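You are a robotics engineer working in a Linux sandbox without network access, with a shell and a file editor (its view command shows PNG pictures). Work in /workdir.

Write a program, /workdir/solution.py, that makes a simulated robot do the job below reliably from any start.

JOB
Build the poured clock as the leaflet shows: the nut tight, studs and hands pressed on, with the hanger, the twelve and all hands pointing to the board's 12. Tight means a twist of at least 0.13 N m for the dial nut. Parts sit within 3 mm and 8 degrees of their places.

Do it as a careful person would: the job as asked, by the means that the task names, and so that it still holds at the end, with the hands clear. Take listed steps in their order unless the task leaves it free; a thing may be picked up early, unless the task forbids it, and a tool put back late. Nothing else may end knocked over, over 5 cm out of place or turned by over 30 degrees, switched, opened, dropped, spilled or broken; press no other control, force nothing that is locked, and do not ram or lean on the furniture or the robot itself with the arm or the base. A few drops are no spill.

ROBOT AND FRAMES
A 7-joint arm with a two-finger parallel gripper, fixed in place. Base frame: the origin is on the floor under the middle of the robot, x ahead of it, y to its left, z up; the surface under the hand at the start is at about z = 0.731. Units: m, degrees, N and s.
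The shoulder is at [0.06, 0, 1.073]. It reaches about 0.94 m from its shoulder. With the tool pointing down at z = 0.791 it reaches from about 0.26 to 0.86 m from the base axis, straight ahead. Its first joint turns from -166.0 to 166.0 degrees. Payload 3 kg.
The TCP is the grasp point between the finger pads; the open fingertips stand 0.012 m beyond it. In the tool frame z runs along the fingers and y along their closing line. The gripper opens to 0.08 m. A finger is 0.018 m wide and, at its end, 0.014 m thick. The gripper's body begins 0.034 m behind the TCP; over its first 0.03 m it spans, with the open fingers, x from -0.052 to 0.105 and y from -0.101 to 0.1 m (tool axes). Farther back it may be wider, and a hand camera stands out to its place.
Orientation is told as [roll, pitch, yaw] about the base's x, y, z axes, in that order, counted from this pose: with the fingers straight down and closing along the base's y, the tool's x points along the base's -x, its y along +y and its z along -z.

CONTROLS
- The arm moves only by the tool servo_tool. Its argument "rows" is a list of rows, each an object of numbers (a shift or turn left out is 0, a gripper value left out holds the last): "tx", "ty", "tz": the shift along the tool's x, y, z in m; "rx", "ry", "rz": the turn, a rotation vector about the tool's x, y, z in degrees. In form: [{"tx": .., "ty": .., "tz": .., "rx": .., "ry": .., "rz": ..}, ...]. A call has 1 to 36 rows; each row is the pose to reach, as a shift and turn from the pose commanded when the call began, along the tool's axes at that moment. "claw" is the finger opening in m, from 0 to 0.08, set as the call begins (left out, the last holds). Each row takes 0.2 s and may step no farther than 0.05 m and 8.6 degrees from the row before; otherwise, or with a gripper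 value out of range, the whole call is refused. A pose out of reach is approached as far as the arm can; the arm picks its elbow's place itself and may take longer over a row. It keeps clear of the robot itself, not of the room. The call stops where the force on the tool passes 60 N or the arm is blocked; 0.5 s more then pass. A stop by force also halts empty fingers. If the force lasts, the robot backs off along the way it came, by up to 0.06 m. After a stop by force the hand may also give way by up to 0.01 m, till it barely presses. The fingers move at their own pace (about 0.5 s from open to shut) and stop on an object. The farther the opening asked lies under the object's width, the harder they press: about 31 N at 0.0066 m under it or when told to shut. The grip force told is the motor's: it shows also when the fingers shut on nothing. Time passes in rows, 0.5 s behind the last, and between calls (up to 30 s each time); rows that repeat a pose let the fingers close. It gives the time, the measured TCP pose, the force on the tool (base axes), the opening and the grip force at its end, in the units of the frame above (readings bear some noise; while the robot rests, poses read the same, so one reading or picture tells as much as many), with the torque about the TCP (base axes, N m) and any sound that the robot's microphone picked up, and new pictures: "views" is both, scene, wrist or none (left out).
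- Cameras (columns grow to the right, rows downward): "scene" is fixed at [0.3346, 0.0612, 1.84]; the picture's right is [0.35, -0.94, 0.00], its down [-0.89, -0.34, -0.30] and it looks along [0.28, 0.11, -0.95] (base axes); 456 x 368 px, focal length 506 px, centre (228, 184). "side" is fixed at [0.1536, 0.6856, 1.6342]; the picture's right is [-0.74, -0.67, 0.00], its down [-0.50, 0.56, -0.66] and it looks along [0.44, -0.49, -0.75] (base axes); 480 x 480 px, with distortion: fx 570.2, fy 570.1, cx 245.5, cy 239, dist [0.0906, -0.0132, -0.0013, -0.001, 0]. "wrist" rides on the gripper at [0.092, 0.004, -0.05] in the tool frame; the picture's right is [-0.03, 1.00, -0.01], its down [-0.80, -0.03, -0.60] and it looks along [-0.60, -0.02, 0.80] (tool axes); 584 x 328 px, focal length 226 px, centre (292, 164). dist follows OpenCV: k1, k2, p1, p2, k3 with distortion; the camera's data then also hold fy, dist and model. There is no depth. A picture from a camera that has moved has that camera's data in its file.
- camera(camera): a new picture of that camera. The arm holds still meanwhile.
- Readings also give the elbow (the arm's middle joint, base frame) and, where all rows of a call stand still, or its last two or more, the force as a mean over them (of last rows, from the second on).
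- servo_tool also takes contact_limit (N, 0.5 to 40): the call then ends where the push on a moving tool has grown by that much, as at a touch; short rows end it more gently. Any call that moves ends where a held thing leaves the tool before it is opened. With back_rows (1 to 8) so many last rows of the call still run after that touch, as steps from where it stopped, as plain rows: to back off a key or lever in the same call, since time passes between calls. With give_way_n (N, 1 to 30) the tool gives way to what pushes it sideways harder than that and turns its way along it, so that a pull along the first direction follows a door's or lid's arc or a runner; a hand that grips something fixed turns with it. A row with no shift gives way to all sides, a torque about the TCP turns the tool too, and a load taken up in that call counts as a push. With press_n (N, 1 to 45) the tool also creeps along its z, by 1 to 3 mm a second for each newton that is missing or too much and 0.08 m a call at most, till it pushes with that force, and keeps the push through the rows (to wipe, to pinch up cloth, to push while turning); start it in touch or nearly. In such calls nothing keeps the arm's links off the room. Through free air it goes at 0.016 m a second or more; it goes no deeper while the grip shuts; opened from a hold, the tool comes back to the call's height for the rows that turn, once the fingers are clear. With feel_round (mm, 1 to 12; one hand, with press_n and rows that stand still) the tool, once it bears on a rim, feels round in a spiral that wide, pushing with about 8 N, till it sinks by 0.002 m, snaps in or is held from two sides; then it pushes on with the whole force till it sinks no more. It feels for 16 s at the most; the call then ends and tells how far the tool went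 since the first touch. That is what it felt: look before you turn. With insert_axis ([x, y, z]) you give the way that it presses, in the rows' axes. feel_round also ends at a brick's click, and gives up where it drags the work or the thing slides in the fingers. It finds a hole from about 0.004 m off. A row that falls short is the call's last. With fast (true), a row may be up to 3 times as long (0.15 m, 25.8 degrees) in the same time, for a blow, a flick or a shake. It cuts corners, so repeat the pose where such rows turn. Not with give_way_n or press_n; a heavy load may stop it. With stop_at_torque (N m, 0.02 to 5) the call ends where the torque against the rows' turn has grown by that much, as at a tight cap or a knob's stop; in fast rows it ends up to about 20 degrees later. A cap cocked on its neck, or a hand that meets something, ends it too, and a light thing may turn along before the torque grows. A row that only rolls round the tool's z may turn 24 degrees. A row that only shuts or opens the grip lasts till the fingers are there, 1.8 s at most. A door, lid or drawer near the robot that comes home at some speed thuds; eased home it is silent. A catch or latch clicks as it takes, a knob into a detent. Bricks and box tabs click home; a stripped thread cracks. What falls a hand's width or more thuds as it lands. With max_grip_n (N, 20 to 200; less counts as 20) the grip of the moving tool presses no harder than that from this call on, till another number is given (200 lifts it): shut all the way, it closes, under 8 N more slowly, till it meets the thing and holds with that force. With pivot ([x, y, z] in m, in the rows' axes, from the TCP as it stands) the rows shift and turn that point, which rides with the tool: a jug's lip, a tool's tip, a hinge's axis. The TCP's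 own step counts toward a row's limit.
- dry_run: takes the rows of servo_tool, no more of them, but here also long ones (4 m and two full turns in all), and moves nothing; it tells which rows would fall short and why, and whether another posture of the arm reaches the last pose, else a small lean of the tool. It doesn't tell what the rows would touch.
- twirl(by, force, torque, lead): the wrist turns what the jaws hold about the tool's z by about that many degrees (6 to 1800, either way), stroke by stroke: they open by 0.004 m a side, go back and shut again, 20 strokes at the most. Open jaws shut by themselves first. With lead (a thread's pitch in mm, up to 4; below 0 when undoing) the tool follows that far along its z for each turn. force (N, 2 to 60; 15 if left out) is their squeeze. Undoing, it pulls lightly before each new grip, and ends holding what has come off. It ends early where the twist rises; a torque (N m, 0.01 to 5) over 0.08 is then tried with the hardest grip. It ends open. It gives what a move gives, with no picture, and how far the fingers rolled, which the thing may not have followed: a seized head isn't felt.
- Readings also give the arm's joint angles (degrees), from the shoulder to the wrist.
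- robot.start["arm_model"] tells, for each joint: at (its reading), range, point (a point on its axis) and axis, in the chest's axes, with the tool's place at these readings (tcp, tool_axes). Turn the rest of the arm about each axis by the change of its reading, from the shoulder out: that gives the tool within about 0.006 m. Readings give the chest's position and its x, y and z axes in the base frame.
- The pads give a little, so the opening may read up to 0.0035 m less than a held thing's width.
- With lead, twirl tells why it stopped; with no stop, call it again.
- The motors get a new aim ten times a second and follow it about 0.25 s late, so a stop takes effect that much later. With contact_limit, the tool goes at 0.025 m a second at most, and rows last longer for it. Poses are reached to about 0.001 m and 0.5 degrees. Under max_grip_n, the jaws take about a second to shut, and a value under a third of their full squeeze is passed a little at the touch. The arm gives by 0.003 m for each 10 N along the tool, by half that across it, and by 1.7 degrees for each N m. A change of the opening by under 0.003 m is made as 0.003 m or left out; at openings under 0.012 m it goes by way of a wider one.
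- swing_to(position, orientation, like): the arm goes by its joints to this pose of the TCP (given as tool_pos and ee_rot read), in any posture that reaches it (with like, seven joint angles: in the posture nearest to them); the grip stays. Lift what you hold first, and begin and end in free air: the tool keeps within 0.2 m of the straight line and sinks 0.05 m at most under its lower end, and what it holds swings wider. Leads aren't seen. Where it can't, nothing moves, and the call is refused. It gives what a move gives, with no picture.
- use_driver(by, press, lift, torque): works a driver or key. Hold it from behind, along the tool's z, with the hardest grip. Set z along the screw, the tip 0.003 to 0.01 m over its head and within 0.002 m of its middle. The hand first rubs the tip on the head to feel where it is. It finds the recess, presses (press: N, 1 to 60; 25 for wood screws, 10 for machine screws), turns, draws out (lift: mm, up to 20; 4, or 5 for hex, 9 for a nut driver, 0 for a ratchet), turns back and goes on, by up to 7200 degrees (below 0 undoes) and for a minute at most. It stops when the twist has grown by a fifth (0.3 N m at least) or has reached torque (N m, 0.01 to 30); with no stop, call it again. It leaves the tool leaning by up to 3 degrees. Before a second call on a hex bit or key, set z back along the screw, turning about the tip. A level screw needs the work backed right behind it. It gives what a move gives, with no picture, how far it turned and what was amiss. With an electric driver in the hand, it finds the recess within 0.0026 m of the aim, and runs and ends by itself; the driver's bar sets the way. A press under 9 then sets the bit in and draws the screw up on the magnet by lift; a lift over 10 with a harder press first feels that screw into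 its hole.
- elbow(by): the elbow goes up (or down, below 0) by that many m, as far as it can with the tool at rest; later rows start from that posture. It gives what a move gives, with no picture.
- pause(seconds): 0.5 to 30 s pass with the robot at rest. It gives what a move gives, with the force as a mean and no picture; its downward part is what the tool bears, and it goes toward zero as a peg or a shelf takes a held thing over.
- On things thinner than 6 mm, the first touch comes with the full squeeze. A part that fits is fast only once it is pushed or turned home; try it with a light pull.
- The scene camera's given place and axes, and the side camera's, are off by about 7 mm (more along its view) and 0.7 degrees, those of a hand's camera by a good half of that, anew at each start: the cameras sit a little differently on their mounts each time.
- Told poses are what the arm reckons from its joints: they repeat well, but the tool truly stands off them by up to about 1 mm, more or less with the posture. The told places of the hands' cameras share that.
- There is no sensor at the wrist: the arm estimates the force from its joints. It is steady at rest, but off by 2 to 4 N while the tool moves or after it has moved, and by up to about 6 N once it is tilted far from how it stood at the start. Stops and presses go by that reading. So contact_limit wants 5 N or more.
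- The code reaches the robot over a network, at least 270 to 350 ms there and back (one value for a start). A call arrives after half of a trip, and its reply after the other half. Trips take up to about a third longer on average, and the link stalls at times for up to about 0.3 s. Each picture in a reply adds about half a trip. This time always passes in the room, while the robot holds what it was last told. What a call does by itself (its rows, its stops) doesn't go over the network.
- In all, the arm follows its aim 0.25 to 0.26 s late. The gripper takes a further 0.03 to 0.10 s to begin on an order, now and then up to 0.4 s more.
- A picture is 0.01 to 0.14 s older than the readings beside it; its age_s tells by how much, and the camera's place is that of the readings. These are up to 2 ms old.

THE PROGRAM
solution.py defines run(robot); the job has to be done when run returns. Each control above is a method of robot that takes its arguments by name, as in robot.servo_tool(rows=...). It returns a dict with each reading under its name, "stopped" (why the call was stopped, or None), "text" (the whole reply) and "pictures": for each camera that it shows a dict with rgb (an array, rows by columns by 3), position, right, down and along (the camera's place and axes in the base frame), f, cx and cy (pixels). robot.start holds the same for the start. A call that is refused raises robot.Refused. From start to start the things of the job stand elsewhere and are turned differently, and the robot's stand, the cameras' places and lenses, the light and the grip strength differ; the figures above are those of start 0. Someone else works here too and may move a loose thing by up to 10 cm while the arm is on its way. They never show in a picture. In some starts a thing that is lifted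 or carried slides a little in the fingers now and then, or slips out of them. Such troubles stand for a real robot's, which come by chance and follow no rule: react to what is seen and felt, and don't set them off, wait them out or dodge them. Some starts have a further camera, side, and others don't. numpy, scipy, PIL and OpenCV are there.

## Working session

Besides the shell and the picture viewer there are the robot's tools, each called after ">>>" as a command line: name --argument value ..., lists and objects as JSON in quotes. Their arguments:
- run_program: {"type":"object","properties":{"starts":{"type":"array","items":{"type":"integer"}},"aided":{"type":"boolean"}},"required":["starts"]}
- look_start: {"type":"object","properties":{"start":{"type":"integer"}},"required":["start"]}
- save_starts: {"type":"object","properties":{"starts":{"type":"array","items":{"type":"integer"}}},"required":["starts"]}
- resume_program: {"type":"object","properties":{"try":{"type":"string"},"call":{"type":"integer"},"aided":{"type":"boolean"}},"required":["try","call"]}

Start 0 reads:
clock: 0.0
tool_pos: [0.1966, 0.4513, 1.0532]
ee_rot: [0.0, 0.0, 0.0]
force: [0.0, 0.0, 0.0]
moment: [0.0, 0.0, 0.0]
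opening: 0.0799
grip_force: 0.0
joint angles: [72.5, -11.8, 0.6, 134.6, 0.1, 57.1, 73.0]
elbow: [0.0638, 0.0161, 1.3989]
chest position: [0.0001, -0.0, 1.073]
chest axes: [[1.0, 0.0004, 0.0], [-0.0004, 1.0, 0.0], [0.0, 0.0, 1.0]]
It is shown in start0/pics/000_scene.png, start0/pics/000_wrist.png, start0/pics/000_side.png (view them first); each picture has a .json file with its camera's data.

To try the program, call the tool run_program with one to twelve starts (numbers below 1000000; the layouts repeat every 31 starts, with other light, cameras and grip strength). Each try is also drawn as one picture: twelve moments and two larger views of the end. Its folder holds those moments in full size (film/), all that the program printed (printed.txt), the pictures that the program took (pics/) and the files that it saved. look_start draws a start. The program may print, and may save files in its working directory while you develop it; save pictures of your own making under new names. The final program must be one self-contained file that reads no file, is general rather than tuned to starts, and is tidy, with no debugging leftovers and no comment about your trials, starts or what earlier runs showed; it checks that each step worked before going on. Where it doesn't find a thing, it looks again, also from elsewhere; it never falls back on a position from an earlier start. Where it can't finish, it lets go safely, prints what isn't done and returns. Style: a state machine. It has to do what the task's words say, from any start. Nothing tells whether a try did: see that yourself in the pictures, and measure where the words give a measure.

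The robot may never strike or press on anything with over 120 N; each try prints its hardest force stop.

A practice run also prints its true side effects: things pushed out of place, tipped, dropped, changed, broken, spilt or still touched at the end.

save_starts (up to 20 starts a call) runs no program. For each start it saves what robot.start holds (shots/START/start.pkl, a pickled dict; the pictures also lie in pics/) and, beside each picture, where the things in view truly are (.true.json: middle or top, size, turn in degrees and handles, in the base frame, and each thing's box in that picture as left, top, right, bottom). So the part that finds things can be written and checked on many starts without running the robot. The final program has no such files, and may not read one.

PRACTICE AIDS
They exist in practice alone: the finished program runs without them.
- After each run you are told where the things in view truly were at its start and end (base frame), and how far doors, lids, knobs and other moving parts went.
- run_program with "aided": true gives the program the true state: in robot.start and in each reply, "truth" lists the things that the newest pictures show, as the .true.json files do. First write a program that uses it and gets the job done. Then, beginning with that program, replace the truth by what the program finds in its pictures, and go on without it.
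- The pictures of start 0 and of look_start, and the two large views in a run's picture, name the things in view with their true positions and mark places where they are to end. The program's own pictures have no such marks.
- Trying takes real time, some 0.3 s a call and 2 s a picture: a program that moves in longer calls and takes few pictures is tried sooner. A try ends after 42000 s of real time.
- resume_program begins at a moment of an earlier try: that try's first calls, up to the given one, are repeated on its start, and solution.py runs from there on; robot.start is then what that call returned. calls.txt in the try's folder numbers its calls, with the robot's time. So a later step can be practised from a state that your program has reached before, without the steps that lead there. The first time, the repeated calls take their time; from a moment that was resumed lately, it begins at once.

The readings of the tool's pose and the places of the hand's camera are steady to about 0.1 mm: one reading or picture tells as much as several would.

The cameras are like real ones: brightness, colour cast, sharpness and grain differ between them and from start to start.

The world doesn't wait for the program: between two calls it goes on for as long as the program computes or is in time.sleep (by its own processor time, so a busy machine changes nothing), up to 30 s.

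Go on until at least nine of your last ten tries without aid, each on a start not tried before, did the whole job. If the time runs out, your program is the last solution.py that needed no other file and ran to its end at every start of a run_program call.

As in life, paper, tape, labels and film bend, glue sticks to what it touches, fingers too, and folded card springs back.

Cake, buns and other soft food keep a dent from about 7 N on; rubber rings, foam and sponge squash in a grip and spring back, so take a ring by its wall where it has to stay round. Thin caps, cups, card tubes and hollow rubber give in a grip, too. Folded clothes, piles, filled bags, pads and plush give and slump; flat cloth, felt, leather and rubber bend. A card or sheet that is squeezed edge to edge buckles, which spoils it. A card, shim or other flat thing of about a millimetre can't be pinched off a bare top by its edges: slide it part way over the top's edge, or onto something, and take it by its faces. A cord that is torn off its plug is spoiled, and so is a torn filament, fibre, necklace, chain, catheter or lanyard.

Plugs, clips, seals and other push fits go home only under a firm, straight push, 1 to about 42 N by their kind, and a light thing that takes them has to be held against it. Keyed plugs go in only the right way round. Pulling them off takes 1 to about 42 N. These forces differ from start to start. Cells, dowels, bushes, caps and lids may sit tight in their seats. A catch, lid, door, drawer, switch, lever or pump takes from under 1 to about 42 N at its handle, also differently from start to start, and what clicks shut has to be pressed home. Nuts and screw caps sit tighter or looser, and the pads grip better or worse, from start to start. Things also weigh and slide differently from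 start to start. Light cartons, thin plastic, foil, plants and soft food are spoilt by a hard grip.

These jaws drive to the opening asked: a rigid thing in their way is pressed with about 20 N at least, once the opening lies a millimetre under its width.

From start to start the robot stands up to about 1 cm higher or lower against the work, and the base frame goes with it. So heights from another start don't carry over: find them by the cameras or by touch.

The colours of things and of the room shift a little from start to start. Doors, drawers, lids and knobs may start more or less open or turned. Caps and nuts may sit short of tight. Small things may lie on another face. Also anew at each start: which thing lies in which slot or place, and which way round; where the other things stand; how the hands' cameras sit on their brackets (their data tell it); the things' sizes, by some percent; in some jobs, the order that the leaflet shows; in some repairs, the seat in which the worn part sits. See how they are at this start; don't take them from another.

```bash
cd /workdir; ls -laR . | head -50; for f in start0/pics/*.json; do echo $f; cat $f; echo; done; nproc; free -g; python3 -c "import cv2,scipy,numpy;print(cv2.__version__,scipy.__version__,numpy.__version__)"; python3 --version
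```

```text
.:
total 16
drwxr-xr-x  4 agent agent 4096 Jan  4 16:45 .
drwxr-xr-x 22 root  root  4096 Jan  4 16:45 ..
drwxr-xr-x  2 agent agent 4096 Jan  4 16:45 pics
drwxr-xr-x  3 agent agent 4096 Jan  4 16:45 start0

./pics:
total 8
drwxr-xr-x 2 agent agent 4096 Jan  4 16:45 .
drwxr-xr-x 4 agent agent 4096 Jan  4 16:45 ..

./start0:
total 12
drwxr-xr-x 3 agent agent 4096 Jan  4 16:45 .
drwxr-xr-x 4 agent agent 4096 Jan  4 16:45 ..
drwxr-xr-x 2 agent agent 4096 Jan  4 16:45 pics

./start0/pics:
total 944
drwxr-xr-x 2 agent agent   4096 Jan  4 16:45 .
drwxr-xr-x 3 agent agent   4096 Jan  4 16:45 ..
-rw-r--r-- 1 agent agent    195 Jan  1  1970 000_scene.json
-rw-r--r-- 1 agent agent 262841 Jan  1  1970 000_scene.png
-rw-r--r-- 1 agent agent    278 Jan  1  1970 000_side.json
-rw-r--r-- 1 agent agent 363565 Jan  1  1970 000_side.png
-rw-r--r-- 1 agent agent    199 Jan  1  1970 000_wrist.json
-rw-r--r-- 1 agent agent 312653 Jan  1  1970 000_wrist.png
start0/pics/000_scene.json
{"position": [0.3346, 0.0612, 1.84], "right": [0.3523, -0.9359, 0.0], "down": [-0.8916, -0.3357, -0.3038], "along": [0.2844, 0.107, -0.9527], "f": 505.5, "cx": 228.0, "cy": 184.0, "age_s": 0.096}
start0/pics/000_side.json
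{"position": [0.1536, 0.6856, 1.6342], "right": [-0.7401, -0.6725, 0.0], "down": [-0.5046, 0.5553, -0.6611], "along": [0.4446, -0.4893, -0.7503], "f": 570.2, "cx": 245.5, "cy": 239.0, "fy": 570.1, "dist": [0.0906, -0.0132, -0.0013, -0.001, 0], "model": "radial", "age_s": 0.064}
start0/pics/000_wrist.json
{"position": [0.1058, 0.4542, 1.1035], "right": [0.0327, 0.9994, 0.0057], "down": [0.7974, -0.0295, 0.6028], "along": [0.6026, -0.0152, -0.7979], "f": 226.2, "cx": 292.0, "cy": 164.0, "age_s": 0.028}
2
               total        used        free      shared  buff/cache   available
Mem:               3           0           3           0           0           3
Swap:              0           0           0
4.12.0 1.16.1 2.3.5
Python 3.13.15
```

View /workdir/start0/pics/000_scene.png

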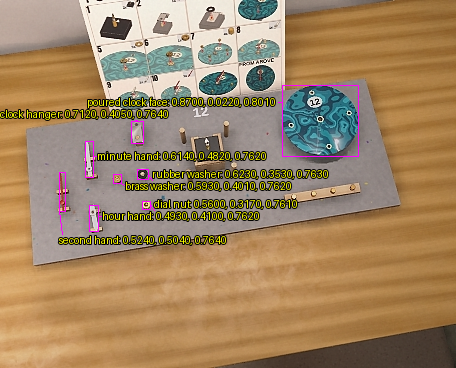

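View /workdir/start0/pics/000_wrist.png

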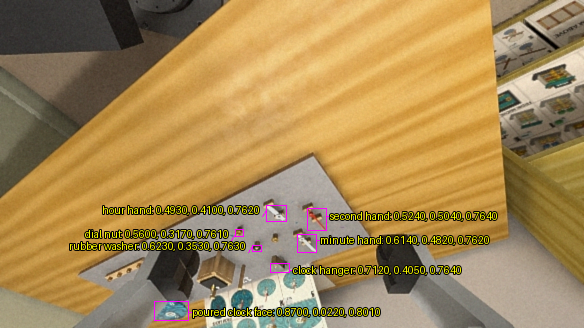

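View /workdir/start0/pics/000_side.png

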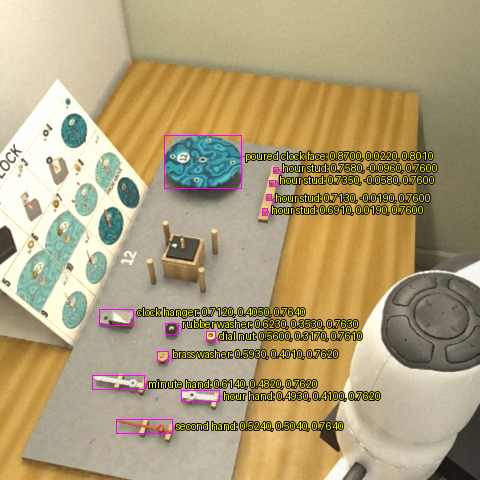

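>>> save_starts --starts '[0,1,2,3,4,5,6,7,8,9,10,11,12,13,14,15,16,17,18,19]'

```text
shots/0: start.pkl, pics/000_scene.true.json, pics/000_wrist.true.json, pics/000_side.true.json
shots/1: start.pkl, pics/000_scene.true.json, pics/000_wrist.true.json, pics/000_side.true.json
shots/2: start.pkl, pics/000_scene.true.json, pics/000_wrist.true.json, pics/000_side.true.json
shots/3: start.pkl, pics/000_scene.true.json, pics/000_wrist.true.json, pics/000_side.true.json
shots/4: start.pkl, pics/000_scene.true.json, pics/000_wrist.true.json, pics/000_side.true.json
shots/5: start.pkl, pics/000_scene.true.json, pics/000_wrist.true.json, pics/000_side.true.json
shots/6: start.pkl, pics/000_scene.true.json, pics/000_wrist.true.json, pics/000_side.true.json
shots/7: start.pkl, pics/000_scene.true.json, pics/000_wrist.true.json, pics/000_side.true.json
shots/8: start.pkl, pics/000_scene.true.json, pics/000_wrist.true.json, pics/000_side.true.json
shots/9: start.pkl, pics/000_scene.true.json, pics/000_wrist.true.json, pics/000_side.true.json
shots/10: start.pkl, pics/000_scene.true.json, pics/000_wrist.true.json, pics/000_side.true.json
shots/11: start.pkl, pics/000_scene.true.json, pics/000_wrist.true.json, pics/000_side.true.json
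shots/12: start.pkl, pics/000_scene.true.json, pics/000_wrist.true.json, pics/000_side.true.json
shots/13: start.pkl, pics/000_scene.true.json, pics/000_wrist.true.json, pics/000_side.true.json
shots/14: start.pkl, pics/000_scene.true.json, pics/000_wrist.true.json, pics/000_side.true.json
shots/15: start.pkl, pics/000_scene.true.json, pics/000_wrist.true.json, pics/000_side.true.json
shots/16: start.pkl, pics/000_scene.true.json, pics/000_wrist.true.json, pics/000_side.true.json
shots/17: start.pkl, pics/000_scene.true.json, pics/000_wrist.true.json, pics/000_side.true.json
shots/18: start.pkl, pics/000_scene.true.json, pics/000_wrist.true.json, pics/000_side.true.json
shots/19: start.pkl, pics/000_scene.true.json, pics/000_wrist.true.json, pics/000_side.true.json
```

```bash
cd /workdir; ls -la shots/0 shots/0/pics; cat shots/0/pics/000_side.true.json | python3 -m json.tool --compact; python3 -c "
import pickle
s=pickle.load(open('shots/0/start.pkl','rb'))
for k,v in s.items():
    if k=='pictures':
        for c,p in v.items(): print(c,{a:(b.shape if a=='rgb' else b) for a,b in p.items()})
    else: print(k,':',v)
"
```

```text
shots/0:
total 1744
drwxr-xr-x  3 agent agent    4096 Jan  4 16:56 .
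drwxr-xr-x 22 agent agent    4096 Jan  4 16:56 ..
drwxr-xr-x  2 agent agent    4096 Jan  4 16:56 pics
-rw-r--r--  1 agent agent 1772415 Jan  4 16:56 start.pkl

shots/0/pics:
total 952
drwxr-xr-x 2 agent agent   4096 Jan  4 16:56 .
drwxr-xr-x 3 agent agent   4096 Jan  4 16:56 ..
-rw-r--r-- 1 agent agent    195 Jan  1  1970 000_scene.json
-rw-r--r-- 1 agent agent 261091 Jan  1  1970 000_scene.png
-rw-r--r-- 1 agent agent   1968 Jan  1  1970 000_scene.true.json
-rw-r--r-- 1 agent agent    278 Jan  1  1970 000_side.json
-rw-r--r-- 1 agent agent 360063 Jan  1  1970 000_side.png
-rw-r--r-- 1 agent agent   2089 Jan  1  1970 000_side.true.json
-rw-r--r-- 1 agent agent    199 Jan  1  1970 000_wrist.json
-rw-r--r-- 1 agent agent 318302 Jan  1  1970 000_wrist.png
-rw-r--r-- 1 agent agent   1946 Jan  1  1970 000_wrist.true.json
{"time_s":0.0,"things":[{"name":"clock hanger","centre":[0.712,0.405,0.764],"size":[0.023,0.059,0.016],"yaw":-60.0,"tilt":0,"foot_top_z":[0.756,0.772],"box":[99,309,133,325]},{"name":"rubber washer","centre":[0.623,0.353,0.763],"size":[0.023,0.023,0.002],"yaw":-60.0,"tilt":0,"foot_top_z":[0.762,0.764],"box":[165,323,178,334]},{"name":"poured clock face","centre":[0.87,0.022,0.801],"size":[0.171,0.17,0.006],"yaw":-56.0,"tilt":0,"foot_top_z":[0.798,0.804],"box":[164,135,241,188]},{"name":"brass washer","centre":[0.593,0.401,0.762],"size":[0.019,0.019,0.002],"yaw":-64.0,"tilt":0,"foot_top_z":[0.762,0.763],"box":[157,351,168,361]},{"name":"dial nut","centre":[0.56,0.317,0.761],"size":[0.017,0.017,0.006],"yaw":118.0,"tilt":0,"foot_top_z":[0.758,0.764],"box":[206,331,215,341]},{"name":"hour stud","centre":[0.691,0.019,0.76],"size":[0.011,0.011,0.015],"yaw":-50.0,"tilt":0,"foot_top_z":[0.753,0.768],"box":[262,208,267,215]},{"name":"hour stud","centre":[0.713,-0.019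,0.76],"size":[0.011,0.011,0.015],"yaw":-127.0,"tilt":0,"foot_top_z":[0.753,0.768],"box":[266,194,271,200]},{"name":"hour stud","centre":[0.735,-0.058,0.76],"size":[0.011,0.011,0.015],"yaw":94.0,"tilt":0,"foot_top_z":[0.753,0.768],"box":[269,180,275,186]},{"name":"hour stud","centre":[0.758,-0.096,0.76],"size":[0.011,0.011,0.015],"yaw":160.0,"tilt":0,"foot_top_z":[0.753,0.768],"box":[273,167,278,173]},{"name":"hour hand","centre":[0.493,0.41,0.762],"size":[0.015,0.061,0.006],"yaw":126.0,"tilt":0,"foot_top_z":[0.76,0.765],"box":[181,390,219,401]},{"name":"minute hand","centre":[0.614,0.482,0.762],"size":[0.013,0.087,0.006],"yaw":-59.0,"tilt":0,"foot_top_z":[0.76,0.765],"box":[92,375,144,389]},{"name":"second hand","centre":[0.524,0.504,0.764],"size":[0.01,0.091,0.009],"yaw":-60.0,"tilt":0,"foot_top_z":[0.76,0.768],"box":[116,419,172,433]}]}
stopped : None
text : clock: 0.0
tool_pos: [0.1966, 0.4513, 1.0532]
ee_rot: [0.0, 0.0, 0.0]
force: [0.0, 0.0, 0.0]
moment: [0.0, 0.0, 0.0]
opening: 0.0799
grip_force: 0.0
joint angles: [72.5, -11.8, 0.6, 134.6, 0.1, 57.1, 73.0]
elbow: [0.0638, 0.0161, 1.3989]
chest position: [0.0001, -0.0, 1.073]
chest axes: [[1.0, 0.0004, 0.0], [-0.0004, 1.0, 0.0], [0.0, 0.0, 1.0]]
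clock : 0.0
tool_pos : [0.1966, 0.4513, 1.0532]
ee_rot : [0.0, 0.0, 0.0]
force : [0.0, 0.0, 0.0]
moment : [0.0, 0.0, 0.0]
opening : 0.0799
grip_force : 0.0
joint angles : [72.5, -11.8, 0.6, 134.6, 0.1, 57.1, 73.0]
elbow : [0.0638, 0.0161, 1.3989]
chest position : [0.0001, -0.0, 1.073]
chest axes : [[1.0, 0.0004, 0.0], [-0.0004, 1.0, 0.0], [0.0, 0.0, 1.0]]
scene {'position': array([0.3346, 0.0612, 1.84  ]), 'right': array([ 0.3523, -0.9359,  0.    ]), 'down': array([-0.8916, -0.3357, -0.3038]), 'along': array([ 0.2844,  0.107 , -0.9527]), 'f': 505.5, 'cx': 228.0, 'cy': 184.0, 'age_s': 0.096, 'rgb': (368, 456, 3)}
wrist {'position': array([0.1058, 0.4542, 1.1035]), 'right': array([0.0327, 0.9994, 0.0057]), 'down': array([ 0.7974, -0.0295,  0.6028]), 'along': array([ 0.6026, -0.0152, -0.7979]), 'f': 226.2, 'cx': 292.0, 'cy': 164.0, 'age_s': 0.028, 'rgb': (328, 584, 3)}
side {'position': array([0.1536, 0.6856, 1.6342]), 'right': array([-0.7401, -0.6725,  0.    ]), 'down': array([-0.5046,  0.5553, -0.6611]), 'along': array([ 0.4446, -0.4893, -0.7503]), 'f': 570.2, 'cx': 245.5, 'cy': 239.0, 'fy': 570.1, 'dist': array([ 0.0906, -0.0132, -0.0013, -0.001 ,  0.    ]), 'model': 'radial', 'age_s': 0.064, 'rgb': (480, 480, 3)}
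arm_model : {'at': [72.52, -11.77, 0.6, 134.64, 0.14, 57.12, 73.01], 'range': [[-164.0, 164.0], [-99.0, 99.0], [-164.0, 164.0], [6.0, 174.0], [-164.0, 164.0], [-33.0, 179.0], [-209.0, 119.0]], 'point': [[0.06, 0.0, 0.0], [0.06, 0.0, 0.0], [0.0406, -0.0615, 0.3094], [0.0641, 0.0158, 0.3262], [0.1711, 0.3672, 0.1871], [0.1711, 0.3672, 0.1871], [0.1968, 0.4513, 0.0801]], 'axis': [[0.0, 0.0, 1.0], [-0.9538, 0.3004, 0.0], [-0.0613, -0.1946, 0.979], [-0.9569, 0.2906, -0.0022], [0.2452, 0.8033, -0.5428], [-0.9565, 0.2919, 0.0], [0.0001, 0.0001, -1.0]], 'slides': [False, False, False, False, False, False, False], 'tcp': [0.1968, 0.4514, -0.0199], 'tool_axes': [[-1.0, -0.0004, -0.0001], [-0.0004, 1.0, 0.0001], [0.0001, 0.0001, -1.0]]}
```

>>> save_starts --starts '[20,21,22,23,24,25,26,27,28,29,30]'

```text
shots/20: start.pkl, pics/000_scene.true.json, pics/000_wrist.true.json, pics/000_side.true.json
shots/21: start.pkl, pics/000_scene.true.json, pics/000_wrist.true.json, pics/000_side.true.json
shots/22: start.pkl, pics/000_scene.true.json, pics/000_wrist.true.json, pics/000_side.true.json
shots/23: start.pkl, pics/000_scene.true.json, pics/000_wrist.true.json, pics/000_side.true.json
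shots/24: start.pkl, pics/000_scene.true.json, pics/000_wrist.true.json, pics/000_side.true.json
shots/25: start.pkl, pics/000_scene.true.json, pics/000_wrist.true.json, pics/000_side.true.json
shots/26: start.pkl, pics/000_scene.true.json, pics/000_wrist.true.json, pics/000_side.true.json
shots/27: start.pkl, pics/000_scene.true.json, pics/000_wrist.true.json, pics/000_side.true.json
shots/28: start.pkl, pics/000_scene.true.json, pics/000_wrist.true.json, pics/000_side.true.json
shots/29: start.pkl, pics/000_scene.true.json, pics/000_wrist.true.json, pics/000_side.true.json
shots/30: start.pkl, pics/000_scene.true.json, pics/000_wrist.true.json, pics/000_side.true.json
```

```bash
cd /workdir; mkdir -p dev v; cat > dev/mont.py <<'E'
import cv2,numpy as np,sys
def mont(ims,cols,s=1.0,labels=None,interp=cv2.INTER_CUBIC):
    ims=[cv2.resize(i,None,fx=s,fy=s,interpolation=interp) if s!=1 else i.copy() for i in ims]
    h=max(i.shape[0] for i in ims);w=max(i.shape[1] for i in ims)
    rows=(len(ims)+cols-1)//cols
    o=np.zeros((rows*h,cols*w,3),np.uint8)
    for k,i in enumerate(ims):
        if i.ndim==2:i=cv2.cvtColor(i,cv2.COLOR_GRAY2BGR)
        i=np.ascontiguousarray(i)
        if labels: cv2.putText(i,str(labels[k]),(3,15),0,0.5,(0,255,0),1)
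        o[k//cols*h:k//cols*h+i.shape[0],k%cols*w:k%cols*w+i.shape[1]]=i
    return o
E
python3 -c "
import sys;sys.path.insert(0,'dev')
from mont import *
cv2.imwrite('v/a.png',mont([cv2.imread(f'shots/{i}/pics/000_scene.png') for i in range(16)],4,1,list(range(16))))
cv2.imwrite('v/b.png',mont([cv2.imread(f'shots/{i}/pics/000_scene.png') for i in range(16,31)],4,1,list(range(16,31))))
cv2.imwrite('v/c.png',mont([cv2.imread(f'shots/0/pics/000_scene.png')],1,3))
cv2.imwrite('v/d.png',mont([cv2.imread(f'shots/0/pics/000_side.png')],1,3))
"
```

```text
(no output)
```

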